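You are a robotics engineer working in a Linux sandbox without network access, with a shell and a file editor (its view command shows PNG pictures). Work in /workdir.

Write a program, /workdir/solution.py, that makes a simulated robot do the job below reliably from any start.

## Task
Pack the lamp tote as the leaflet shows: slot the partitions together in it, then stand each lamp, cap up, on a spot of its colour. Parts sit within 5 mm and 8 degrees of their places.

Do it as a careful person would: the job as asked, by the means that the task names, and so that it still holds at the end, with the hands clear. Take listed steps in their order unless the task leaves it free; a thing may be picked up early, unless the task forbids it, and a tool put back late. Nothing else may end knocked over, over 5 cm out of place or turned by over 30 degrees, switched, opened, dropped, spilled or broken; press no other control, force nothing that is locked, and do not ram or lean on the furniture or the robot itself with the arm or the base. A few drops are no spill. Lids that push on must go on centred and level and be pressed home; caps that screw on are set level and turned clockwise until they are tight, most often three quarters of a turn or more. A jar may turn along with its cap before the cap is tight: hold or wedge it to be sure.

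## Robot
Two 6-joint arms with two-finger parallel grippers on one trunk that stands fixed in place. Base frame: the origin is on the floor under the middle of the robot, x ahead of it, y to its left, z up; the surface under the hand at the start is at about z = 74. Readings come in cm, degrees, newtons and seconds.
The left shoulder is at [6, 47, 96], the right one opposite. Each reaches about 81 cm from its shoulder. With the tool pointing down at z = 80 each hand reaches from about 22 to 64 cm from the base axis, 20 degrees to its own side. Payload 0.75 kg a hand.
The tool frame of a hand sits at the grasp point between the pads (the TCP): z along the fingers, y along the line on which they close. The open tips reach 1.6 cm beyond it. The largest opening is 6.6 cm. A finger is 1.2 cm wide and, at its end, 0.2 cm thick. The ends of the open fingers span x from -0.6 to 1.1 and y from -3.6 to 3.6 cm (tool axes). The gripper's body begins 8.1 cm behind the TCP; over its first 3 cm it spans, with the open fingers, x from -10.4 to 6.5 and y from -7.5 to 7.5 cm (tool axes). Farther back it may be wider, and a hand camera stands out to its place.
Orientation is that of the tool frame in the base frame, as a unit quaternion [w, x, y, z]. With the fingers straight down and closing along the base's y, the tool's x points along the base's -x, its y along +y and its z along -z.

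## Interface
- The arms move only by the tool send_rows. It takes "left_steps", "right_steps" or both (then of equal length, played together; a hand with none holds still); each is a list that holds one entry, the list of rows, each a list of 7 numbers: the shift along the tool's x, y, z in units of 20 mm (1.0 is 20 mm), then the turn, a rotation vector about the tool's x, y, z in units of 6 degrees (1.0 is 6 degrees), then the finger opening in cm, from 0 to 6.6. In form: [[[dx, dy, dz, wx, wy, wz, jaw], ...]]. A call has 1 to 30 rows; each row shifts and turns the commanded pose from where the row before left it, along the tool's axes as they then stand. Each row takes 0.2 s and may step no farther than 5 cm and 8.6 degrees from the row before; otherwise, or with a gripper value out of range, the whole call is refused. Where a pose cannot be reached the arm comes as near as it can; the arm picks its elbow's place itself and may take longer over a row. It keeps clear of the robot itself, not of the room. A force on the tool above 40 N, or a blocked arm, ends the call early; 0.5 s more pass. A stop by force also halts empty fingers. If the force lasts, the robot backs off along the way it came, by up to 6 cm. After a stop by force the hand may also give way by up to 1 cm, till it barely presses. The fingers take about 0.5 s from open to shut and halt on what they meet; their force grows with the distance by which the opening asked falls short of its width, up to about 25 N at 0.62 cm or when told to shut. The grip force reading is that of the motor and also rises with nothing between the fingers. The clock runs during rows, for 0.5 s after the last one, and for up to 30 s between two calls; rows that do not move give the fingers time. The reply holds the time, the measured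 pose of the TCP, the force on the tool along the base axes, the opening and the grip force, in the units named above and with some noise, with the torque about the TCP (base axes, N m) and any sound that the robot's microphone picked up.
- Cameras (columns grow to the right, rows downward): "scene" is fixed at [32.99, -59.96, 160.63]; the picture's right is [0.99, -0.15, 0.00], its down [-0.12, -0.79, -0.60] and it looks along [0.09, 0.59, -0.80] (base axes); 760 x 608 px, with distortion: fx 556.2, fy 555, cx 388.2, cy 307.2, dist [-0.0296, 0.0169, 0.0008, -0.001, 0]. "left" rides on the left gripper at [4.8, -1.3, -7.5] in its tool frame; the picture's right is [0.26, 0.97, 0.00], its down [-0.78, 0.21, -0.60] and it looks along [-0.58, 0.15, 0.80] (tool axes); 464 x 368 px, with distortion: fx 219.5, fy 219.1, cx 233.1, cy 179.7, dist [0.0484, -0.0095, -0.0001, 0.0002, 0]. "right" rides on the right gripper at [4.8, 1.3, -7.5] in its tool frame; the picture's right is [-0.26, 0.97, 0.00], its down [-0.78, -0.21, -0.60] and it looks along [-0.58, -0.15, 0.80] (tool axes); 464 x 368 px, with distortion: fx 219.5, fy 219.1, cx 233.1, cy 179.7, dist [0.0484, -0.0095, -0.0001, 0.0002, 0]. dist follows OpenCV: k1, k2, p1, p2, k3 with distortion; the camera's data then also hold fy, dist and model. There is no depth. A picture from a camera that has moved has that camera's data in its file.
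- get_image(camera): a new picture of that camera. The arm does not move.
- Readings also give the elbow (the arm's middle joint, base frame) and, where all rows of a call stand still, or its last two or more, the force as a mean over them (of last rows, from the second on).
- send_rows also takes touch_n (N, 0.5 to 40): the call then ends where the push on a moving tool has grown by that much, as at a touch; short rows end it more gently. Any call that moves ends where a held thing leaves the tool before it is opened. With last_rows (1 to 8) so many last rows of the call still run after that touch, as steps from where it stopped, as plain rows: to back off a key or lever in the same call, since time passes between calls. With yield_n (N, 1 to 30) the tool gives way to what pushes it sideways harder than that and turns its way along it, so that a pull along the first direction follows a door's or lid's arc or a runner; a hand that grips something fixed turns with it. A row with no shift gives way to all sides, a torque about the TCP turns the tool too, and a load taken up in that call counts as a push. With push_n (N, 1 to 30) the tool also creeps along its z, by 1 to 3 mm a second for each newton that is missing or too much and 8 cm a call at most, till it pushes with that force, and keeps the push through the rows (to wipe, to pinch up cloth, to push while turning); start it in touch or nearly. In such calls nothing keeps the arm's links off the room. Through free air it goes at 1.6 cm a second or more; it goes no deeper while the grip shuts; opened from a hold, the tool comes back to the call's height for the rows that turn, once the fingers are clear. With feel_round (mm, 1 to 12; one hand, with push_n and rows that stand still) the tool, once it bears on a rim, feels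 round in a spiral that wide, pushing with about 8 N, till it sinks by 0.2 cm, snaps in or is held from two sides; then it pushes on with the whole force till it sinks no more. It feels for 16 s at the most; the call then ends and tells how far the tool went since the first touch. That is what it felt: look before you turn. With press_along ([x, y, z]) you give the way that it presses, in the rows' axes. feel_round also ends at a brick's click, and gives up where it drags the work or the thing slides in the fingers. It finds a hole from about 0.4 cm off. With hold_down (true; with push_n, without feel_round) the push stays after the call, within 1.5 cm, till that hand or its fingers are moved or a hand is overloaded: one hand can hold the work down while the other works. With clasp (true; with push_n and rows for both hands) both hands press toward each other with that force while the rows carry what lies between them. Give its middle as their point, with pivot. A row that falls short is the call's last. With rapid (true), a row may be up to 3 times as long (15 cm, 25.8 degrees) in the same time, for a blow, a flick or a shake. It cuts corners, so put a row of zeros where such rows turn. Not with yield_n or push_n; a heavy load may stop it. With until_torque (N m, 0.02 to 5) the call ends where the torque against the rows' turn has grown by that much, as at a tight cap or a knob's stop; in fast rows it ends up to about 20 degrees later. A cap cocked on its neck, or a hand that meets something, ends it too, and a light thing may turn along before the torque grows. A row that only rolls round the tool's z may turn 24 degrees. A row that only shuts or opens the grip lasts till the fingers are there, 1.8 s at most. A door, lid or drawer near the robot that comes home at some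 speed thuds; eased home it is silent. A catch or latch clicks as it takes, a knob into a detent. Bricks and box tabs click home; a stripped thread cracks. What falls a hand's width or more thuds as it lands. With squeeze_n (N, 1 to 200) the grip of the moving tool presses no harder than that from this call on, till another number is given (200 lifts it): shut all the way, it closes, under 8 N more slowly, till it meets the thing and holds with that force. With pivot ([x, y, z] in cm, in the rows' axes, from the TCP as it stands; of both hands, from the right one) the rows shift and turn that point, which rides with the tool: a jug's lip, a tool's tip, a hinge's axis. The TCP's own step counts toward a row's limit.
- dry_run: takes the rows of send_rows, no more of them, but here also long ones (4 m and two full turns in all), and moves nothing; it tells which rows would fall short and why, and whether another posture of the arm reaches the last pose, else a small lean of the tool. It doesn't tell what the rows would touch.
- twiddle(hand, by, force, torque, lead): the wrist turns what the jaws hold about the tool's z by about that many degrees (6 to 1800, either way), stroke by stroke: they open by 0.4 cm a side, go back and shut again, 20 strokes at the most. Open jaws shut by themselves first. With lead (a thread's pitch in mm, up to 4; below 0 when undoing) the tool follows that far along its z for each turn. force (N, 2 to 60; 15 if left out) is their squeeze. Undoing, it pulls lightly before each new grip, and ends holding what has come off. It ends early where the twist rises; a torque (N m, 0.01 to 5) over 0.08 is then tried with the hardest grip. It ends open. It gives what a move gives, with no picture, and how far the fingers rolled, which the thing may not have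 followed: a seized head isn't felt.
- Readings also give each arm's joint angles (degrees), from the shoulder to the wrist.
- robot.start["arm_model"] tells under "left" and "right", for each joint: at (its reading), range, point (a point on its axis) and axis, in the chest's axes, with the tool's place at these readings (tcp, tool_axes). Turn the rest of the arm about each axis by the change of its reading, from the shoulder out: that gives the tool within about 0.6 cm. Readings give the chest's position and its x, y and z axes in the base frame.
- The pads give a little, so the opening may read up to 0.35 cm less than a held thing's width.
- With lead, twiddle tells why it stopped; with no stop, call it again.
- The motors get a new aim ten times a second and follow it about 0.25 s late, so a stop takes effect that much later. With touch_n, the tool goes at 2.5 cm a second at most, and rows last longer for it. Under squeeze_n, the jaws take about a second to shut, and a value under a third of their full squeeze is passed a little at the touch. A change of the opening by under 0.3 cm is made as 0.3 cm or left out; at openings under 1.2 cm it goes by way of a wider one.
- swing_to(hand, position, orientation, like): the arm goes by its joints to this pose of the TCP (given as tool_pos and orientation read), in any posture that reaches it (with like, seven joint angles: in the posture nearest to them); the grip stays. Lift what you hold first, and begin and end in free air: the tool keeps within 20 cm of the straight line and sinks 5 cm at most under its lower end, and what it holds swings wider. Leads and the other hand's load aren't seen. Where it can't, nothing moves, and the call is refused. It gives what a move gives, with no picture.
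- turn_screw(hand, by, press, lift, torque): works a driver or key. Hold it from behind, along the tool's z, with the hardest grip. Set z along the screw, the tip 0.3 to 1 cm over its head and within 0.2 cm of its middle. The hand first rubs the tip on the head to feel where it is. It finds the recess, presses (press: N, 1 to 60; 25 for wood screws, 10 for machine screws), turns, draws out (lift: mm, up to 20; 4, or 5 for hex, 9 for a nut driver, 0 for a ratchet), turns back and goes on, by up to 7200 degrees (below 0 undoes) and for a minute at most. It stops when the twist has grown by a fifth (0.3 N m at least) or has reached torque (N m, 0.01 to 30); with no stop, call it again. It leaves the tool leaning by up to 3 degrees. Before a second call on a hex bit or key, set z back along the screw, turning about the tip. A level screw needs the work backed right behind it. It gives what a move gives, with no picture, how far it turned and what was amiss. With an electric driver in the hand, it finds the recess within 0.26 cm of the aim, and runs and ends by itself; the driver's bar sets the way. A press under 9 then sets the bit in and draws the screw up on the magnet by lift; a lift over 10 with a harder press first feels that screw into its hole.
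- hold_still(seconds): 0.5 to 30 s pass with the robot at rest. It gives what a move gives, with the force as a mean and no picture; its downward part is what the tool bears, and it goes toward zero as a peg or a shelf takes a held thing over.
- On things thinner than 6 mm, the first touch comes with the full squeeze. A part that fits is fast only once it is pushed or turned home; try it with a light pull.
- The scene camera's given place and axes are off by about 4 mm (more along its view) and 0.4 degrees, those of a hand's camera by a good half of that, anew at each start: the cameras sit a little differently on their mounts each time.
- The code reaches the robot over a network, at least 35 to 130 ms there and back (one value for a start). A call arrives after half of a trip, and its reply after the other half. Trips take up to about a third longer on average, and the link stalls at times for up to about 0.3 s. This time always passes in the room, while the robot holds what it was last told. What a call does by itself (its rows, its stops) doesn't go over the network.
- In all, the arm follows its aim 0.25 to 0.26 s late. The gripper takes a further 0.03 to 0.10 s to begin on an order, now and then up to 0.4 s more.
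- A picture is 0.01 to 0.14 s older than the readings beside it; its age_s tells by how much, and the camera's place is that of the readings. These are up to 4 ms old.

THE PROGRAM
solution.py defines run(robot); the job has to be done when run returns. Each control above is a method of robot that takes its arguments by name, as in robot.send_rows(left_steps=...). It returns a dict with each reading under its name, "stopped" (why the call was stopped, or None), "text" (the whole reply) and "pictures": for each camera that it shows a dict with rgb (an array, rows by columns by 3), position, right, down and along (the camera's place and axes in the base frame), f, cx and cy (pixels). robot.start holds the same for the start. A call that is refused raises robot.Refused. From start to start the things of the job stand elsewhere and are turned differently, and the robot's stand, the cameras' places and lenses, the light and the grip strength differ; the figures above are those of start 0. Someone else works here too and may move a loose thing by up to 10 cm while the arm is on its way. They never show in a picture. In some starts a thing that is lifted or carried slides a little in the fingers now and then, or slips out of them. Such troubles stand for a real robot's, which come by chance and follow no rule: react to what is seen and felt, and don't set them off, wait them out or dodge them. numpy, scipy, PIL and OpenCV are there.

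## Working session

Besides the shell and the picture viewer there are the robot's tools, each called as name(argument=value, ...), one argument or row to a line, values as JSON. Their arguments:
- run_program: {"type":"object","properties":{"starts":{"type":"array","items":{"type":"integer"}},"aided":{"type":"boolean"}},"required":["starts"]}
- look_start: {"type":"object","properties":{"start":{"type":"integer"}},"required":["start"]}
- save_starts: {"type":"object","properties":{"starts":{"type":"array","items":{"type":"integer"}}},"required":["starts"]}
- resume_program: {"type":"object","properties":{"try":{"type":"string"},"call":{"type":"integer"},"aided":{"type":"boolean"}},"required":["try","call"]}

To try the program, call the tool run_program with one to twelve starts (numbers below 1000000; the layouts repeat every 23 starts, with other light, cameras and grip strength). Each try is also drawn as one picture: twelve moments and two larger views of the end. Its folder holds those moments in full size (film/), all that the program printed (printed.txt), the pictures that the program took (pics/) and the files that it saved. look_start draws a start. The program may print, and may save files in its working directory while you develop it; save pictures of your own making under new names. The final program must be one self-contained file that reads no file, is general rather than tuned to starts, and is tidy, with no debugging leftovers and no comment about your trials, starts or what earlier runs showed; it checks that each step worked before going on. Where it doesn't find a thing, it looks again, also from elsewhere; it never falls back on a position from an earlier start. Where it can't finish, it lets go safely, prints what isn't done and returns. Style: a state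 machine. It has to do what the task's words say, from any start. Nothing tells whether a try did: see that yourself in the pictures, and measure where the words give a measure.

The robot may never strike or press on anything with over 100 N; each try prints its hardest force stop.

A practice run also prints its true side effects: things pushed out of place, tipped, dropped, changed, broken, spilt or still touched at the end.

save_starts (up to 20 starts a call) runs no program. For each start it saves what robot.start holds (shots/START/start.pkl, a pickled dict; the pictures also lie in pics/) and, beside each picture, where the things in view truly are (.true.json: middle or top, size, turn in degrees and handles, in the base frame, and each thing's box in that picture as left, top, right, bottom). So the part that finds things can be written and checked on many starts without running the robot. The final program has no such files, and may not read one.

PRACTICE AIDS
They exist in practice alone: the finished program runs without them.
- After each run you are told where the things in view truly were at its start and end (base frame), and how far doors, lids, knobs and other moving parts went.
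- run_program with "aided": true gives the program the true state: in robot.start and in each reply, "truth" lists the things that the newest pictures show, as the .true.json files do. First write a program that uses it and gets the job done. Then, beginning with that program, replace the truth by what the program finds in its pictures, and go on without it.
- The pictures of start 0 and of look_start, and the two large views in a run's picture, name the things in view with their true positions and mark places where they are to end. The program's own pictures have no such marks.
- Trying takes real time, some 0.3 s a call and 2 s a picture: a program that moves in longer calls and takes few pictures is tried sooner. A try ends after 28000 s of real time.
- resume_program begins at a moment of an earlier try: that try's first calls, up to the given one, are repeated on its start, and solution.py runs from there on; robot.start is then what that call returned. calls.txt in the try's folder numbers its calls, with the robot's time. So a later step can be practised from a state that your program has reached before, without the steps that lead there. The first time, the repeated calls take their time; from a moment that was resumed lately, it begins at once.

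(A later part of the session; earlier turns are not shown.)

run_program(
  starts=[3200,3201,3202,3203,3204,3205,3206,3207,3208,3209,3210,3211],
)

```text
start 3200: the program ran to its end; ended at 1157 s after 540 calls; force stops 0; side effects: none; picture: runs/040_start3200/film.png
truly, at the start (base frame, cm): grey lamp tote middle [47.5, -1.1, 76.7], turned -96.0 degrees; long partition middle [62.5, 1.1, 77.3], turned -77.0 degrees; short partition middle [47.0, -21.1, 77.3], turned 14.0 degrees; short partition middle [48.0, -25.0, 77.3], turned 14.0 degrees; short partition middle [48.9, -28.9, 77.3], turned 14.0 degrees; short partition middle [49.9, -32.8, 77.3], turned 14.0 degrees; red reflector lamp middle [33.9, 9.6, 77.8], turned 141.0 degrees; red reflector lamp middle [64.6, -20.5, 77.8], turned 151.0 degrees; yellow reflector lamp middle [48.3, 37.0, 77.8], turned 132.0 degrees; yellow reflector lamp middle [51.1, 22.4, 77.8], turned -83.0 degrees; green reflector lamp middle [50.4, -42.0, 77.8], turned 151.0 degrees; green reflector lamp middle [36.3, 34.5, 77.8], turned 81.0 degrees; blue reflector lamp middle [58.9, 37.4, 77.8], turned -96.0 degrees; blue reflector lamp middle [33.6, -13.4, 77.8], turned 114.0 degrees; white reflector lamp middle [60.2, 27.4, 77.8], turned -95.0 degrees; white reflector lamp middle [41.7, 18.9, 77.8], turned 92.0 degrees
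truly, at the end (base frame, cm): grey lamp tote middle [47.3, -1.1, 76.7], turned -95.0 degrees; long partition middle [47.3, -1.0, 76.9], turned -95.0 degrees; short partition middle [47.6, 1.8, 76.9], turned -6.0 degrees; short partition middle [47.0, -3.9, 76.9], turned -6.0 degrees; short partition middle [46.4, -9.5, 76.9], turned -5.0 degrees; short partition middle [48.1, 7.5, 76.9], turned -6.0 degrees; red reflector lamp middle [51.1, 10.0, 78.2], turned 149.0 degrees; red reflector lamp middle [45.4, 10.5, 78.2], turned 130.0 degrees; yellow reflector lamp middle [45.0, 4.9, 78.2], turned 96.0 degrees; yellow reflector lamp middle [50.7, 4.3, 78.2], turned -133.0 degrees; green reflector lamp middle [50.0, -1.3, 78.2], turned 130.0 degrees; green reflector lamp middle [44.4, -0.9, 78.2], turned 105.0 degrees; blue reflector lamp middle [43.8, -6.4, 78.2], turned -131.0 degrees; blue reflector lamp middle [49.5, -7.1, 78.2], turned 92.0 degrees; white reflector lamp middle [43.3, -12.0, 78.2], turned 165.0 degrees; white reflector lamp middle [49.0, -12.7, 78.2], turned 56.0 degrees
Trouble in insert: the white lamp does not go in
The tote is packed.

start 3201: the program ran to its end; ended at 1096 s after 495 calls; force stops 0; side effects: none; picture: runs/040_start3201/film.png
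truly, at the start (base frame, cm): grey lamp tote middle [38.5, -8.8, 76.7], turned -88.0 degrees; long partition middle [53.4, -4.7, 77.3], turned -88.0 degrees; short partition middle [49.5, -29.6, 77.3], turned -34.0 degrees; short partition middle [47.3, -32.9, 77.3], turned -34.0 degrees; short partition middle [45.0, -36.2, 77.3], turned -34.0 degrees; short partition middle [42.8, -39.5, 77.3], turned -34.0 degrees; red reflector lamp middle [48.3, 28.3, 77.8], turned 139.0 degrees; red reflector lamp middle [28.4, -52.5, 77.8], turned -165.0 degrees; yellow reflector lamp middle [37.2, 20.2, 77.8], turned 86.0 degrees; yellow reflector lamp middle [24.7, -1.8, 77.8], turned -26.0 degrees; green reflector lamp middle [24.4, -20.3, 77.8], turned 163.0 degrees; green reflector lamp middle [38.3, 11.6, 77.8], turned 1.0 degrees; blue reflector lamp middle [23.4, 14.1, 77.8], turned 49.0 degrees; blue reflector lamp middle [25.0, -41.9, 77.8], turned -103.0 degrees; white reflector lamp middle [50.7, 19.0, 77.8], turned 133.0 degrees; white reflector lamp middle [26.1, -11.9, 77.8], turned 167.0 degrees
truly, at the end (base frame, cm): grey lamp tote middle [38.5, -8.6, 76.7], turned -88.0 degrees; long partition middle [38.5, -8.6, 76.9], turned -88.0 degrees; short partition middle [38.6, -11.4, 76.9], turned 2.0 degrees; short partition middle [38.8, -17.1, 76.9], turned 2.0 degrees; short partition middle [38.5, -5.7, 76.9], turned 2.0 degrees; short partition middle [38.3, 0.0, 76.9], turned 2.0 degrees; red reflector lamp middle [41.0, 2.9, 78.2], turned 111.0 degrees; red reflector lamp middle [35.4, 2.9, 78.2], turned -103.0 degrees; yellow reflector lamp middle [35.5, -3.0, 78.2], turned 58.0 degrees; yellow reflector lamp middle [41.4, -2.8, 78.2], turned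 -55.0 degrees; green reflector lamp middle [41.5, -8.4, 78.2], turned 151.0 degrees; green reflector lamp middle [35.6, -8.6, 78.2], turned 48.0 degrees; blue reflector lamp middle [35.8, -14.5, 78.2], turned -99.0 degrees; blue reflector lamp middle [41.5, -14.1, 78.2], turned -71.0 degrees; white reflector lamp middle [41.8, -19.8, 78.2], turned 75.0 degrees; white reflector lamp middle [36.1, -19.9, 78.2], turned 154.0 degrees
The tote is packed.

start 3202: the program ran to its end; ended at 1069 s after 488 calls; force stops 0; side effects: none; picture: runs/040_start3202/film.png
truly, at the start (base frame, cm): grey lamp tote middle [37.9, -11.0, 76.7], turned -93.0 degrees; long partition middle [52.0, -12.4, 77.3], turned -77.0 degrees; short partition middle [45.0, -30.0, 77.3], turned 0.0 degrees; short partition middle [45.0, -34.0, 77.3], turned 0.0 degrees; short partition middle [45.0, -38.0, 77.3], turned 0.0 degrees; short partition middle [45.0, -42.0, 77.3], turned 0.0 degrees; red reflector lamp middle [58.8, 25.9, 77.8], turned 15.0 degrees; red reflector lamp middle [59.0, -35.6, 77.8], turned 98.0 degrees; yellow reflector lamp middle [40.0, 25.6, 77.8], turned -130.0 degrees; yellow reflector lamp middle [36.1, 33.6, 77.8], turned 83.0 degrees; green reflector lamp middle [24.2, -20.7, 77.8], turned -162.0 degrees; green reflector lamp middle [50.6, 18.5, 77.8], turned -27.0 degrees; blue reflector lamp middle [22.9, 7.1, 77.8], turned 165.0 degrees; blue reflector lamp middle [25.6, -42.4, 77.8], turned 117.0 degrees; white reflector lamp middle [23.3, 22.6, 77.8], turned 76.0 degrees; white reflector lamp middle [24.6, -1.3, 77.8], turned -86.0 degrees
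truly, at the end (base frame, cm): grey lamp tote middle [37.9, -10.8, 76.7], turned -93.0 degrees; long partition middle [37.9, -10.8, 76.9], turned -93.0 degrees; short partition middle [37.8, -13.6, 76.9], turned -3.0 degrees; short partition middle [37.5, -19.3, 76.9], turned -3.0 degrees; short partition middle [38.0, -8.0, 76.9], turned -3.0 degrees; short partition middle [38.4, -2.2, 76.9], turned -1.0 degrees; red reflector lamp middle [41.4, 0.5, 78.2], turned -18.0 degrees; red reflector lamp middle [35.8, 0.7, 78.2], turned 124.0 degrees; yellow reflector lamp middle [35.4, -4.9, 78.2], turned -118.0 degrees; yellow reflector lamp middle [41.0, -5.1, 78.2], turned -10.0 degrees; green reflector lamp middle [40.9, -10.9, 78.2], turned -165.0 degrees; green reflector lamp middle [35.1, -10.6, 78.2], turned -60.0 degrees; blue reflector lamp middle [34.9, -16.3, 78.2], turned -168.0 degrees; blue reflector lamp middle [40.6, -16.5, 78.2], turned 144.0 degrees; white reflector lamp middle [40.1, -22.2, 78.2], turned 103.0 degrees; white reflector lamp middle [34.5, -22.0, 78.2], turned -103.0 degrees
The tote is packed.

start 3203: the program ran to its end; ended at 1210 s after 542 calls; force stops 0; side effects: none; picture: runs/040_start3203/film.png
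truly, at the start (base frame, cm): grey lamp tote middle [49.0, 7.5, 76.7], turned -88.0 degrees; long partition middle [61.6, 10.7, 77.3], turned -89.0 degrees; short partition middle [54.4, -12.3, 77.3], turned 13.0 degrees; short partition middle [55.3, -16.2, 77.3], turned 13.0 degrees; short partition middle [56.2, -20.1, 77.3], turned 13.0 degrees; short partition middle [57.1, -24.0, 77.3], turned 13.0 degrees; red reflector lamp middle [35.4, 39.3, 77.8], turned 29.0 degrees; red reflector lamp middle [41.1, -17.7, 77.8], turned -144.0 degrees; yellow reflector lamp middle [72.4, 31.7, 77.8], turned 87.0 degrees; yellow reflector lamp middle [54.5, 26.8, 77.8], turned -81.0 degrees; green reflector lamp middle [39.2, -37.2, 77.8], turned 48.0 degrees; green reflector lamp middle [70.9, 25.0, 77.8], turned 0.0 degrees; blue reflector lamp middle [43.9, 28.9, 77.8], turned 142.0 degrees; blue reflector lamp middle [37.4, -6.1, 77.8], turned 12.0 degrees; white reflector lamp middle [50.9, 39.7, 77.8], turned -120.0 degrees; white reflector lamp middle [37.7, 18.2, 77.8], turned 76.0 degrees
truly, at the end (base frame, cm): grey lamp tote middle [49.0, 7.5, 76.7], turned -88.0 degrees; long partition middle [48.9, 7.5, 76.9], turned -88.0 degrees; short partition middle [49.0, 4.7, 76.9], turned -178.0 degrees; short partition middle [49.2, -1.1, 76.9], turned 2.0 degrees; short partition middle [48.8, 10.4, 76.9], turned -176.0 degrees; short partition middle [48.7, 16.0, 76.9], turned -176.0 degrees; red reflector lamp middle [45.6, 18.8, 78.2], turned -14.0 degrees; red reflector lamp middle [51.3, 19.0, 78.2], turned -53.0 degrees; yellow reflector lamp middle [51.7, 13.5, 78.2], turned 149.0 degrees; yellow reflector lamp middle [45.8, 13.1, 78.2], turned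 -94.0 degrees; green reflector lamp middle [46.1, 7.4, 78.2], turned 155.0 degrees; green reflector lamp middle [51.8, 7.7, 78.2], turned -28.0 degrees; blue reflector lamp middle [46.3, 1.8, 78.2], turned 146.0 degrees; blue reflector lamp middle [51.8, 2.0, 78.2], turned 30.0 degrees; white reflector lamp middle [52.1, -3.7, 78.2], turned -103.0 degrees; white reflector lamp middle [46.5, -4.0, 78.2], turned 123.0 degrees
The tote is packed.

start 3204: the program ran to its end; ended at 1108 s after 501 calls; force stops 0; side effects: none; picture: runs/040_start3204/film.png
truly, at the start (base frame, cm): grey lamp tote middle [45.6, 2.3, 76.7], turned -81.0 degrees; long partition middle [59.5, 7.3, 77.3], turned -87.0 degrees; short partition middle [56.0, -24.1, 77.3], turned -28.0 degrees; short partition middle [54.2, -27.7, 77.3], turned -28.0 degrees; short partition middle [52.3, -31.2, 77.3], turned -28.0 degrees; short partition middle [50.4, -34.7, 77.3], turned -28.0 degrees; red reflector lamp middle [43.8, 23.7, 77.8], turned 119.0 degrees; red reflector lamp middle [31.5, -3.3, 77.8], turned 159.0 degrees; yellow reflector lamp middle [54.2, 29.1, 77.8], turned 108.0 degrees; yellow reflector lamp middle [34.5, 24.1, 77.8], turned 81.0 degrees; green reflector lamp middle [40.7, -17.4, 77.8], turned -2.0 degrees; green reflector lamp middle [59.8, 41.7, 77.8], turned 68.0 degrees; blue reflector lamp middle [37.5, 38.7, 77.8], turned -157.0 degrees; blue reflector lamp middle [38.1, -27.9, 77.8], turned 64.0 degrees; white reflector lamp middle [51.2, 39.6, 77.8], turned 62.0 degrees; white reflector lamp middle [31.3, 7.6, 77.8], turned 56.0 degrees
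truly, at the end (base frame, cm): grey lamp tote middle [45.8, 2.2, 76.7], turned -81.0 degrees; long partition middle [45.8, 2.1, 76.9], turned -81.0 degrees; short partition middle [45.4, 4.9, 76.9], turned 10.0 degrees; short partition middle [44.5, 10.5, 76.9], turned -171.0 degrees; short partition middle [46.3, -0.7, 76.9], turned 9.0 degrees; short partition middle [47.2, -6.4, 76.9], turned 9.0 degrees; red reflector lamp middle [46.7, 13.9, 78.2], turned 113.0 degrees; red reflector lamp middle [41.1, 12.8, 78.2], turned -176.0 degrees; yellow reflector lamp middle [47.6, 8.2, 78.2], turned 87.0 degrees; yellow reflector lamp middle [42.0, 7.2, 78.2], turned 90.0 degrees; green reflector lamp middle [48.7, 2.7, 78.2], turned 71.0 degrees; green reflector lamp middle [43.1, 1.6, 78.2], turned 21.0 degrees; blue reflector lamp middle [44.0, -3.9, 78.2], turned -132.0 degrees; blue reflector lamp middle [49.5, -3.0, 78.2], turned 148.0 degrees; white reflector lamp middle [44.9, -9.7, 78.2], turned 70.0 degrees; white reflector lamp middle [50.5, -8.6, 78.2], turned 50.0 degrees
The tote is packed.

start 3205: the program ran to its end; ended at 1178 s after 543 calls; force stops 0; side effects: none; picture: runs/040_start3205/film.png
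truly, at the start (base frame, cm): grey lamp tote middle [39.8, -4.4, 76.7], turned -93.0 degrees; long partition middle [51.4, -1.6, 77.3], turned -92.0 degrees; short partition middle [40.4, -30.6, 77.3], turned -18.0 degrees; short partition middle [39.2, -34.4, 77.3], turned -18.0 degrees; short partition middle [37.9, -38.2, 77.3], turned -18.0 degrees; short partition middle [36.7, -42.0, 77.3], turned -18.0 degrees; red reflector lamp middle [57.5, 12.9, 77.8], turned 64.0 degrees; red reflector lamp middle [25.1, -37.9, 77.8], turned -17.0 degrees; yellow reflector lamp middle [38.0, 35.1, 77.8], turned -144.0 degrees; yellow reflector lamp middle [50.5, 24.0, 77.8], turned -31.0 degrees; green reflector lamp middle [51.0, -43.7, 77.8], turned -174.0 degrees; green reflector lamp middle [29.7, 28.1, 77.8], turned 83.0 degrees; blue reflector lamp middle [23.4, -6.9, 77.8], turned 28.0 degrees; blue reflector lamp middle [24.4, -18.9, 77.8], turned -73.0 degrees; white reflector lamp middle [63.4, 29.8, 77.8], turned 100.0 degrees; white reflector lamp middle [38.4, 18.2, 77.8], turned -31.0 degrees
truly, at the end (base frame, cm): grey lamp tote middle [40.0, -4.2, 76.7], turned -93.0 degrees; long partition middle [40.0, -4.1, 76.9], turned -93.0 degrees; short partition middle [40.5, 4.3, 76.9], turned -5.0 degrees; short partition middle [40.2, -1.4, 76.9], turned -4.0 degrees; short partition middle [39.8, -7.0, 76.9], turned -3.0 degrees; short partition middle [39.5, -12.7, 76.9], turned -4.0 degrees; red reflector lamp middle [43.5, 7.1, 78.2], turned 46.0 degrees; red reflector lamp middle [37.9, 7.3, 78.2], turned -95.0 degrees; yellow reflector lamp middle [37.5, 1.7, 78.2], turned -88.0 degrees; yellow reflector lamp middle [43.2, 1.4, 78.2], turned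 -50.0 degrees; green reflector lamp middle [43.0, -4.3, 78.2], turned -133.0 degrees; green reflector lamp middle [37.2, -3.8, 78.2], turned 4.0 degrees; blue reflector lamp middle [42.6, -10.1, 78.2], turned -20.0 degrees; blue reflector lamp middle [36.9, -9.8, 78.2], turned -92.0 degrees; white reflector lamp middle [36.2, -15.4, 78.2], turned 40.0 degrees; white reflector lamp middle [42.2, -15.6, 78.2], turned 55.0 degrees
Trouble in insert: the long partition does not go in
Trouble in fetch: the white lamp is not seen in its place
The tote is packed.

start 3206: the program ran to its end; ended at 1164 s after 524 calls; force stops 0; side effects: none; picture: runs/040_start3206/film.png
truly, at the start (base frame, cm): grey lamp tote middle [49.0, -5.9, 76.7], turned 87.0 degrees; long partition middle [62.3, -2.6, 77.3], turned -81.0 degrees; short partition middle [66.9, -30.1, 77.3], turned -24.0 degrees; short partition middle [65.3, -33.7, 77.3], turned -24.0 degrees; short partition middle [63.6, -37.4, 77.3], turned -24.0 degrees; short partition middle [62.0, -41.0, 77.3], turned -24.0 degrees; red reflector lamp middle [56.6, 26.7, 77.8], turned -178.0 degrees; red reflector lamp middle [34.0, -7.0, 77.8], turned 106.0 degrees; yellow reflector lamp middle [54.4, 16.9, 77.8], turned -177.0 degrees; yellow reflector lamp middle [44.3, 23.4, 77.8], turned 145.0 degrees; green reflector lamp middle [38.7, -29.1, 77.8], turned 83.0 degrees; green reflector lamp middle [35.5, 6.1, 77.8], turned -6.0 degrees; blue reflector lamp middle [30.3, 17.5, 77.8], turned -102.0 degrees; blue reflector lamp middle [44.7, -42.8, 77.8], turned -53.0 degrees; white reflector lamp middle [39.8, 35.1, 77.8], turned -78.0 degrees; white reflector lamp middle [62.9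, 16.5, 77.8], turned 69.0 degrees
truly, at the end (base frame, cm): grey lamp tote middle [49.0, -5.9, 76.7], turned 87.0 degrees; long partition middle [49.0, -5.9, 76.9], turned -93.0 degrees; short partition middle [49.4, 2.7, 76.9], turned -3.0 degrees; short partition middle [49.1, -3.1, 76.9], turned -4.0 degrees; short partition middle [48.9, -8.7, 76.9], turned -3.0 degrees; short partition middle [48.6, -14.4, 76.9], turned -3.0 degrees; red reflector lamp middle [51.3, -17.3, 78.2], turned 119.0 degrees; red reflector lamp middle [45.5, -17.1, 78.2], turned 88.0 degrees; yellow reflector lamp middle [45.8, -11.4, 78.2], turned 125.0 degrees; yellow reflector lamp middle [51.6, -11.7, 78.2], turned 22.0 degrees; green reflector lamp middle [46.1, -5.7, 78.2], turned 125.0 degrees; green reflector lamp middle [51.8, -6.0, 78.2], turned -24.0 degrees; blue reflector lamp middle [52.1, -0.2, 78.2], turned -150.0 degrees; blue reflector lamp middle [46.4, -0.1, 78.2], turned 34.0 degrees; white reflector lamp middle [46.7, 5.6, 78.2], turned -129.0 degrees; white reflector lamp middle [52.5, 5.2, 78.2], turned 51.0 degrees
Trouble in fetch: the white lamp is not seen in its place
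The tote is packed.

start 3207: the program ran to its end; ended at 1097 s after 488 calls; force stops 0; side effects: none; picture: runs/040_start3207/film.png
truly, at the start (base frame, cm): grey lamp tote middle [38.9, -10.5, 76.7], turned -91.0 degrees; long partition middle [53.8, -2.5, 77.3], turned -88.0 degrees; short partition middle [59.8, -30.3, 77.3], turned -16.0 degrees; short partition middle [58.7, -34.2, 77.3], turned -16.0 degrees; short partition middle [57.6, -38.0, 77.3], turned -16.0 degrees; short partition middle [56.5, -41.9, 77.3], turned -16.0 degrees; red reflector lamp middle [27.7, 21.5, 77.8], turned 172.0 degrees; red reflector lamp middle [33.1, -42.1, 77.8], turned -49.0 degrees; yellow reflector lamp middle [58.7, 20.9, 77.8], turned 43.0 degrees; yellow reflector lamp middle [38.9, 23.5, 77.8], turned 120.0 degrees; green reflector lamp middle [40.4, -32.8, 77.8], turned 58.0 degrees; green reflector lamp middle [64.5, 9.3, 77.8], turned 54.0 degrees; blue reflector lamp middle [48.2, 13.4, 77.8], turned -117.0 degrees; blue reflector lamp middle [27.5, -20.4, 77.8], turned 70.0 degrees; white reflector lamp middle [48.1, 31.6, 77.8], turned -174.0 degrees; white reflector lamp middle [35.0, 11.2, 77.8], turned -38.0 degrees
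truly, at the end (base frame, cm): grey lamp tote middle [38.8, -10.4, 76.7], turned -91.0 degrees; long partition middle [38.9, -10.5, 76.9], turned -91.0 degrees; short partition middle [38.8, -13.3, 76.9], turned -2.0 degrees; short partition middle [38.6, -19.0, 76.9], turned -1.0 degrees; green reflector lamp middle [41.7, -10.6, 78.2], turned 58.0 degrees; green reflector lamp middle [36.0, -10.3, 78.2], turned 20.0 degrees; blue reflector lamp middle [36.0, -16.0, 78.2], turned -90.0 degrees; blue reflector lamp middle [41.6, -16.2, 78.2], turned 145.0 degrees; white reflector lamp middle [35.8, -21.8, 78.2], turned 110.0 degrees; white reflector lamp middle [41.6, -22.0, 78.2], turned -144.0 degrees; wide partition holder middle [58.1, -36.3, 75.1], turned -16.0 degrees
The tote is packed.

start 3208: the program ran to its end; ended at 1300 s after 574 calls; force stops 0; side effects: none; picture: runs/040_start3208/film.png
truly, at the start (base frame, cm): grey lamp tote middle [50.7, -16.6, 76.7], turned -88.0 degrees; long partition middle [65.1, -16.9, 77.3], turned -114.0 degrees; short partition middle [52.4, -36.4, 77.3], turned 2.0 degrees; short partition middle [52.5, -40.4, 77.3], turned 2.0 degrees; short partition middle [52.7, -44.3, 77.3], turned 2.0 degrees; short partition middle [52.8, -48.3, 77.3], turned 2.0 degrees; red reflector lamp middle [37.8, 1.1, 77.8], turned -76.0 degrees; red reflector lamp middle [33.1, -28.7, 77.8], turned 146.0 degrees; yellow reflector lamp middle [47.4, 14.5, 77.8], turned 38.0 degrees; yellow reflector lamp middle [38.2, 27.9, 77.8], turned 171.0 degrees; green reflector lamp middle [68.0, -38.4, 77.8], turned -131.0 degrees; green reflector lamp middle [65.6, 16.4, 77.8], turned 146.0 degrees; blue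 reflector lamp middle [34.2, -11.6, 77.8], turned 123.0 degrees; blue reflector lamp middle [37.7, -40.8, 77.8], turned 82.0 degrees; white reflector lamp middle [64.7, 26.2, 77.8], turned -49.0 degrees; white reflector lamp middle [35.0, 13.3, 77.8], turned -87.0 degrees
truly, at the end (base frame, cm): grey lamp tote middle [50.9, -16.4, 76.7], turned -88.0 degrees; long partition middle [51.0, -16.4, 76.9], turned -88.0 degrees; short partition middle [51.1, -19.2, 76.9], turned 2.0 degrees; short partition middle [51.3, -24.9, 76.9], turned 2.0 degrees; short partition middle [50.7, -7.9, 76.9], turned 1.0 degrees; short partition middle [50.9, -13.5, 76.9], turned 2.0 degrees; red reflector lamp middle [53.5, -4.9, 78.2], turned -89.0 degrees; red reflector lamp middle [47.7, -5.2, 78.2], turned 104.0 degrees; yellow reflector lamp middle [47.9, -10.7, 78.2], turned 63.0 degrees; yellow reflector lamp middle [53.4, -10.6, 78.2], turned 127.0 degrees; green reflector lamp middle [53.9, -16.2, 78.2], turned -98.0 degrees; green reflector lamp middle [48.3, -16.4, 78.2], turned 60.0 degrees; blue reflector lamp middle [48.2, -22.2, 78.2], turned 125.0 degrees; blue reflector lamp middle [54.0, -22.0, 78.2], turned 115.0 degrees; white reflector lamp middle [54.3, -27.6, 78.2], turned -122.0 degrees; white reflector lamp middle [48.4, -27.6, 78.2], turned -10.0 degrees
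The tote is packed.

start 3209: the program ran to its end; ended at 1103 s after 506 calls; force stops 0; side effects: none; picture: runs/040_start3209/film.png
truly, at the start (base frame, cm): grey lamp tote middle [43.0, -5.8, 76.7], turned -94.0 degrees; long partition middle [58.5, 0.9, 77.3], turned -77.0 degrees; short partition middle [48.8, -26.4, 77.3], turned -3.0 degrees; short partition middle [48.6, -30.4, 77.3], turned -3.0 degrees; short partition middle [48.4, -34.4, 77.3], turned -3.0 degrees; short partition middle [48.2, -38.3, 77.3], turned -3.0 degrees; red reflector lamp middle [40.1, 28.8, 77.8], turned 96.0 degrees; red reflector lamp middle [30.5, -28.0, 77.8], turned -91.0 degrees; yellow reflector lamp middle [62.8, 21.9, 77.8], turned -172.0 degrees; yellow reflector lamp middle [71.6, 25.1, 77.8], turned -150.0 degrees; green reflector lamp middle [60.0, -21.0, 77.8], turned -121.0 degrees; green reflector lamp middle [51.1, 35.9, 77.8], turned 86.0 degrees; blue reflector lamp middle [43.9, 18.6, 77.8], turned -40.0 degrees; blue reflector lamp middle [28.3, -9.2, 77.8], turned -118.0 degrees; white reflector lamp middle [32.4, 18.9, 77.8], turned -37.0 degrees; white reflector lamp middle [43.3, 42.0, 77.8], turned -176.0 degrees
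truly, at the end (base frame, cm): grey lamp tote middle [42.8, -5.9, 76.7], turned -93.0 degrees; long partition middle [42.8, -5.8, 76.9], turned -94.0 degrees; short partition middle [43.3, 2.6, 76.9], turned -4.0 degrees; short partition middle [42.6, -8.7, 76.9], turned -3.0 degrees; short partition middle [42.3, -14.4, 76.9], turned -2.0 degrees; short partition middle [42.9, -3.1, 76.9], turned -4.0 degrees; red reflector lamp middle [46.2, 5.3, 78.2], turned 32.0 degrees; red reflector lamp middle [40.6, 5.7, 78.2], turned -154.0 degrees; yellow reflector lamp middle [46.1, -0.5, 78.2], turned 170.0 degrees; yellow reflector lamp middle [40.1, -0.1, 78.2], turned 102.0 degrees; green reflector lamp middle [45.8, -5.9, 78.2], turned -109.0 degrees; green reflector lamp middle [39.8, -5.7, 78.2], turned 53.0 degrees; blue reflector lamp middle [39.5, -11.4, 78.2], turned -118.0 degrees; blue reflector lamp middle [45.3, -11.6, 78.2], turned -137.0 degrees; white reflector lamp middle [44.7, -17.3, 78.2], turned 36.0 degrees; white reflector lamp middle [39.2, -17.1, 78.2], turned -149.0 degrees
Trouble in insert: the short partition does not go in
The tote is packed.

start 3210: the program ran to its end; ended at 1138 s after 511 calls; force stops 0; side effects: none; picture: runs/040_start3210/film.png
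truly, at the start (base frame, cm): grey lamp tote middle [37.4, -7.8, 76.7], turned -86.0 degrees; long partition middle [53.8, -8.6, 77.3], turned -82.0 degrees; short partition middle [42.7, -28.4, 77.3], turned -20.0 degrees; short partition middle [41.4, -32.2, 77.3], turned -20.0 degrees; short partition middle [40.0, -36.0, 77.3], turned -20.0 degrees; short partition middle [38.6, -39.7, 77.3], turned -20.0 degrees; red reflector lamp middle [42.2, 17.3, 77.8], turned -128.0 degrees; red reflector lamp middle [24.4, -17.1, 77.8], turned -111.0 degrees; yellow reflector lamp middle [34.4, 30.1, 77.8], turned -114.0 degrees; yellow reflector lamp middle [22.4, -0.6, 77.8], turned -88.0 degrees; green reflector lamp middle [40.6, -49.0, 77.8], turned -112.0 degrees; green reflector lamp middle [53.7, 12.0, 77.8], turned -65.0 degrees; blue reflector lamp middle [25.2, 7.3, 77.8], turned -151.0 degrees; blue reflector lamp middle [28.4, -33.6, 77.8], turned -90.0 degrees; white reflector lamp middle [62.0, 23.6, 77.8], turned -32.0 degrees; white reflector lamp middle [25.4, 17.3, 77.8], turned -66.0 degrees
truly, at the end (base frame, cm): grey lamp tote middle [37.4, -7.6, 76.7], turned -86.0 degrees; long partition middle [37.3, -7.6, 76.9], turned -86.0 degrees; short partition middle [37.5, -10.4, 76.9], turned 3.0 degrees; short partition middle [37.9, -16.2, 76.9], turned 3.0 degrees; short partition middle [36.8, 0.9, 76.9], turned 3.0 degrees; short partition middle [37.2, -4.8, 76.9], turned 4.0 degrees; red reflector lamp middle [39.4, 3.9, 78.2], turned 146.0 degrees; red reflector lamp middle [33.8, 3.6, 78.2], turned -122.0 degrees; yellow reflector lamp middle [34.0, -2.1, 78.2], turned 145.0 degrees; yellow reflector lamp middle [39.8, -1.8, 78.2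], turned -39.0 degrees; green reflector lamp middle [40.3, -7.5, 78.2], turned -63.0 degrees; green reflector lamp middle [34.5, -7.9, 78.2], turned -73.0 degrees; blue reflector lamp middle [34.9, -13.5, 78.2], turned -177.0 degrees; blue reflector lamp middle [40.5, -13.2, 78.2], turned -77.0 degrees; white reflector lamp middle [35.1, -19.1, 78.2], turned -18.0 degrees; white reflector lamp middle [40.6, -18.9, 78.2], turned -16.0 degrees
The tote is packed.

start 3211: the program ran to its end; ended at 1062 s after 480 calls; force stops 0; side effects: none; picture: runs/040_start3211/film.png
truly, at the start (base frame, cm): grey lamp tote middle [38.8, 6.0, 76.7], turned -81.0 degrees; long partition middle [52.0, 2.5, 77.3], turned -96.0 degrees; short partition middle [49.2, -24.1, 77.3], turned -20.0 degrees; short partition middle [47.9, -27.8, 77.3], turned -20.0 degrees; short partition middle [46.6, -31.6, 77.3], turned -20.0 degrees; short partition middle [45.2, -35.4, 77.3], turned -20.0 degrees; red reflector lamp middle [30.3, 42.9, 77.8], turned -6.0 degrees; red reflector lamp middle [33.6, -26.5, 77.8], turned 12.0 degrees; yellow reflector lamp middle [42.0, 28.1, 77.8], turned -39.0 degrees; yellow reflector lamp middle [43.0, 38.9, 77.8], turned -108.0 degrees; green reflector lamp middle [34.9, -15.7, 77.8], turned -168.0 degrees; blue reflector lamp middle [51.9, 26.0, 77.8], turned 179.0 degrees; blue reflector lamp middle [26.3, -26.4, 77.8], turned -100.0 degrees; white reflector lamp middle [27.1, 31.2, 77.8], turned 72.0 degrees; white reflector lamp middle [24.5, 15.5, 77.8], turned 60.0 degrees; narrow partition holder middle [52.0, 2.5, 75.1], turned -96.0 degrees
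truly, at the end (base frame, cm): grey lamp tote middle [39.0, 5.9, 76.7], turned -81.0 degrees; long partition middle [39.0, 6.0, 76.9], turned -81.0 degrees; short partition middle [38.5, 8.7, 76.9], turned 9.0 degrees; short partition middle [37.6, 14.4, 76.9], turned 9.0 degrees; short partition middle [39.5, 3.2, 76.9], turned 9.0 degrees; short partition middle [40.3, -2.4, 76.9], turned 9.0 degrees; red reflector lamp middle [39.9, 17.7, 78.2], turned -25.0 degrees; red reflector lamp middle [34.3, 16.6, 78.2], turned -68.0 degrees; yellow reflector lamp middle [40.9, 12.0, 78.2], turned -134.0 degrees; yellow reflector lamp middle [35.2, 11.1, 78.2], turned -128.0 degrees; green reflector lamp middle [36.2, 5.5, 78.2], turned -158.0 degrees; green reflector lamp middle [41.8, 6.4, 78.2], turned 137.0 degrees; blue reflector lamp middle [42.7, 0.8, 78.2], turned 174.0 degrees; blue reflector lamp middle [37.1, -0.2, 78.2], turned -89.0 degrees; white reflector lamp middle [43.6, -4.9, 78.2], turned -9.0 degrees; white reflector lamp middle [38.0, -5.8, 78.2], turned 25.0 degrees
The tote is packed.
```

```bash
cd /workdir && cat > tmp/e040.txt <<'E'
3200 | 47.3 -1.1 -95 | 47.3 -1.0 76.9 -95 | 47.6 1.8 76.9 -6 47.0 -3.9 76.9 -6 46.4 -9.5 76.9 -5 48.1 7.5 76.9 -6 | r 51.1 10.0 78.2 r 45.4 10.5 78.2 y 45.0 4.9 78.2 y 50.7 4.3 78.2 g 50.0 -1.3 78.2 g 44.4 -0.9 78.2 b 43.8 -6.4 78.2 b 49.5 -7.1 78.2 w 43.3 -12.0 78.2 w 49.0 -12.7 78.2
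3201 | 38.5 -8.6 -88 | 38.5 -8.6 76.9 -88 | 38.6 -11.4 76.9 2 38.8 -17.1 76.9 2 38.5 -5.7 76.9 2 38.3 0.0 76.9 2 | r 41.0 2.9 78.2 r 35.4 2.9 78.2 y 35.5 -3.0 78.2 y 41.4 -2.8 78.2 g 41.5 -8.4 78.2 g 35.6 -8.6 78.2 b 35.8 -14.5 78.2 b 41.5 -14.1 78.2 w 41.8 -19.8 78.2 w 36.1 -19.9 78.2
3202 | 37.9 -10.8 -93 | 37.9 -10.8 76.9 -93 | 37.8 -13.6 76.9 -3 37.5 -19.3 76.9 -3 38.0 -8.0 76.9 -3 38.4 -2.2 76.9 -1 | r 41.4 0.5 78.2 r 35.8 0.7 78.2 y 35.4 -4.9 78.2 y 41.0 -5.1 78.2 g 40.9 -10.9 78.2 g 35.1 -10.6 78.2 b 34.9 -16.3 78.2 b 40.6 -16.5 78.2 w 40.1 -22.2 78.2 w 34.5 -22.0 78.2
3203 | 49.0 7.5 -88 | 48.9 7.5 76.9 -88 | 49.0 4.7 76.9 -178 49.2 -1.1 76.9 2 48.8 10.4 76.9 -176 48.7 16.0 76.9 -176 | r 45.6 18.8 78.2 r 51.3 19.0 78.2 y 51.7 13.5 78.2 y 45.8 13.1 78.2 g 46.1 7.4 78.2 g 51.8 7.7 78.2 b 46.3 1.8 78.2 b 51.8 2.0 78.2 w 52.1 -3.7 78.2 w 46.5 -4.0 78.2
3204 | 45.8 2.2 -81 | 45.8 2.1 76.9 -81 | 45.4 4.9 76.9 10 44.5 10.5 76.9 -171 46.3 -0.7 76.9 9 47.2 -6.4 76.9 9 | r 46.7 13.9 78.2 r 41.1 12.8 78.2 y 47.6 8.2 78.2 y 42.0 7.2 78.2 g 48.7 2.7 78.2 g 43.1 1.6 78.2 b 44.0 -3.9 78.2 b 49.5 -3.0 78.2 w 44.9 -9.7 78.2 w 50.5 -8.6 78.2
3205 | 40.0 -4.2 -93 | 40.0 -4.1 76.9 -93 | 40.5 4.3 76.9 -5 40.2 -1.4 76.9 -4 39.8 -7.0 76.9 -3 39.5 -12.7 76.9 -4 | r 43.5 7.1 78.2 r 37.9 7.3 78.2 y 37.5 1.7 78.2 y 43.2 1.4 78.2 g 43.0 -4.3 78.2 g 37.2 -3.8 78.2 b 42.6 -10.1 78.2 b 36.9 -9.8 78.2 w 36.2 -15.4 78.2 w 42.2 -15.6 78.2
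3206 | 49.0 -5.9 87 | 49.0 -5.9 76.9 -93 | 49.4 2.7 76.9 -3 49.1 -3.1 76.9 -4 48.9 -8.7 76.9 -3 48.6 -14.4 76.9 -3 | r 51.3 -17.3 78.2 r 45.5 -17.1 78.2 y 45.8 -11.4 78.2 y 51.6 -11.7 78.2 g 46.1 -5.7 78.2 g 51.8 -6.0 78.2 b 52.1 -0.2 78.2 b 46.4 -0.1 78.2 w 46.7 5.6 78.2 w 52.5 5.2 78.2
3207 | 38.8 -10.4 -91 | 38.9 -10.5 76.9 -91 | 38.8 -13.3 76.9 -2 38.6 -19.0 76.9 -1 | g 41.7 -10.6 78.2 g 36.0 -10.3 78.2 b 36.0 -16.0 78.2 b 41.6 -16.2 78.2 w 35.8 -21.8 78.2 w 41.6 -22.0 78.2
3208 | 50.9 -16.4 -88 | 51.0 -16.4 76.9 -88 | 51.1 -19.2 76.9 2 51.3 -24.9 76.9 2 50.7 -7.9 76.9 1 50.9 -13.5 76.9 2 | r 53.5 -4.9 78.2 r 47.7 -5.2 78.2 y 47.9 -10.7 78.2 y 53.4 -10.6 78.2 g 53.9 -16.2 78.2 g 48.3 -16.4 78.2 b 48.2 -22.2 78.2 b 54.0 -22.0 78.2 w 54.3 -27.6 78.2 w 48.4 -27.6 78.2
3209 | 42.8 -5.9 -93 | 42.8 -5.8 76.9 -94 | 43.3 2.6 76.9 -4 42.6 -8.7 76.9 -3 42.3 -14.4 76.9 -2 42.9 -3.1 76.9 -4 | r 46.2 5.3 78.2 r 40.6 5.7 78.2 y 46.1 -0.5 78.2 y 40.1 -0.1 78.2 g 45.8 -5.9 78.2 g 39.8 -5.7 78.2 b 39.5 -11.4 78.2 b 45.3 -11.6 78.2 w 44.7 -17.3 78.2 w 39.2 -17.1 78.2
3210 | 37.4 -7.6 -86 | 37.3 -7.6 76.9 -86 | 37.5 -10.4 76.9 3 37.9 -16.2 76.9 3 36.8 0.9 76.9 3 37.2 -4.8 76.9 4 | r 39.4 3.9 78.2 r 33.8 3.6 78.2 y 34.0 -2.1 78.2 y 39.8 -1.8 78.2 g 40.3 -7.5 78.2 g 34.5 -7.9 78.2 b 34.9 -13.5 78.2 b 40.5 -13.2 78.2 w 35.1 -19.1 78.2 w 40.6 -18.9 78.2
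3211 | 39.0 5.9 -81 | 39.0 6.0 76.9 -81 | 38.5 8.7 76.9 9 37.6 14.4 76.9 9 39.5 3.2 76.9 9 40.3 -2.4 76.9 9 | r 39.9 17.7 78.2 r 34.3 16.6 78.2 y 40.9 12.0 78.2 y 35.2 11.1 78.2 g 36.2 5.5 78.2 g 41.8 6.4 78.2 b 42.7 0.8 78.2 b 37.1 -0.2 78.2 w 43.6 -4.9 78.2 w 38.0 -5.8 78.2
E
python dev/endchk.py tmp/e040.txt; ls runs/040_start3207 runs/040_start3207/film; ls runs/040_start3207/pics | tail -12
```

```text
3200 shorts 4 lamps 10 worst w 0.27 angle 1 over .35: []
3201 shorts 4 lamps 10 worst r 0.25 angle 0 over .35: []
3202 shorts 4 lamps 10 worst b 0.21 angle 2 over .35: []
3203 shorts 4 lamps 10 worst b 0.27 angle 2 over .35: []
3204 shorts 4 lamps 10 worst r 0.24 angle 1 over .35: []
3205 shorts 4 lamps 10 worst w 0.36 angle 2 over .35: [('w', np.float64(0.36))]
3206 shorts 4 lamps 10 worst b 0.16 angle 1 over .35: []
3207 shorts 2 lamps 6 worst w 0.21 angle 1 over .35: []
3208 shorts 4 lamps 10 worst w 0.30 angle 1 over .35: []
3209 shorts 4 lamps 10 worst w 0.37 angle 1 over .35: [('w', np.float64(0.37))]
3210 shorts 4 lamps 10 worst w 0.46 angle 1 over .35: [('w', np.float64(0.46))]
3211 shorts 4 lamps 10 worst r 0.16 angle 0 over .35: []
runs/040_start3207:
calls.txt
film
film.png
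pics
printed.txt
solution.py

runs/040_start3207/film:
00_0s.png
01_41s.png
02_80s.png
03_121s.png
04_178s.png
05_251s.png
06_392s.png
07_539s.png
08_707s.png
09_829s.png
10_969s.png
11_1097s.png
528_left.json
528_left.png
529_right.json
529_right.png
531_right.json
531_right.png
533_right.json
533_right.png
535_right.json
535_right.png
537_right.json
537_right.png
```

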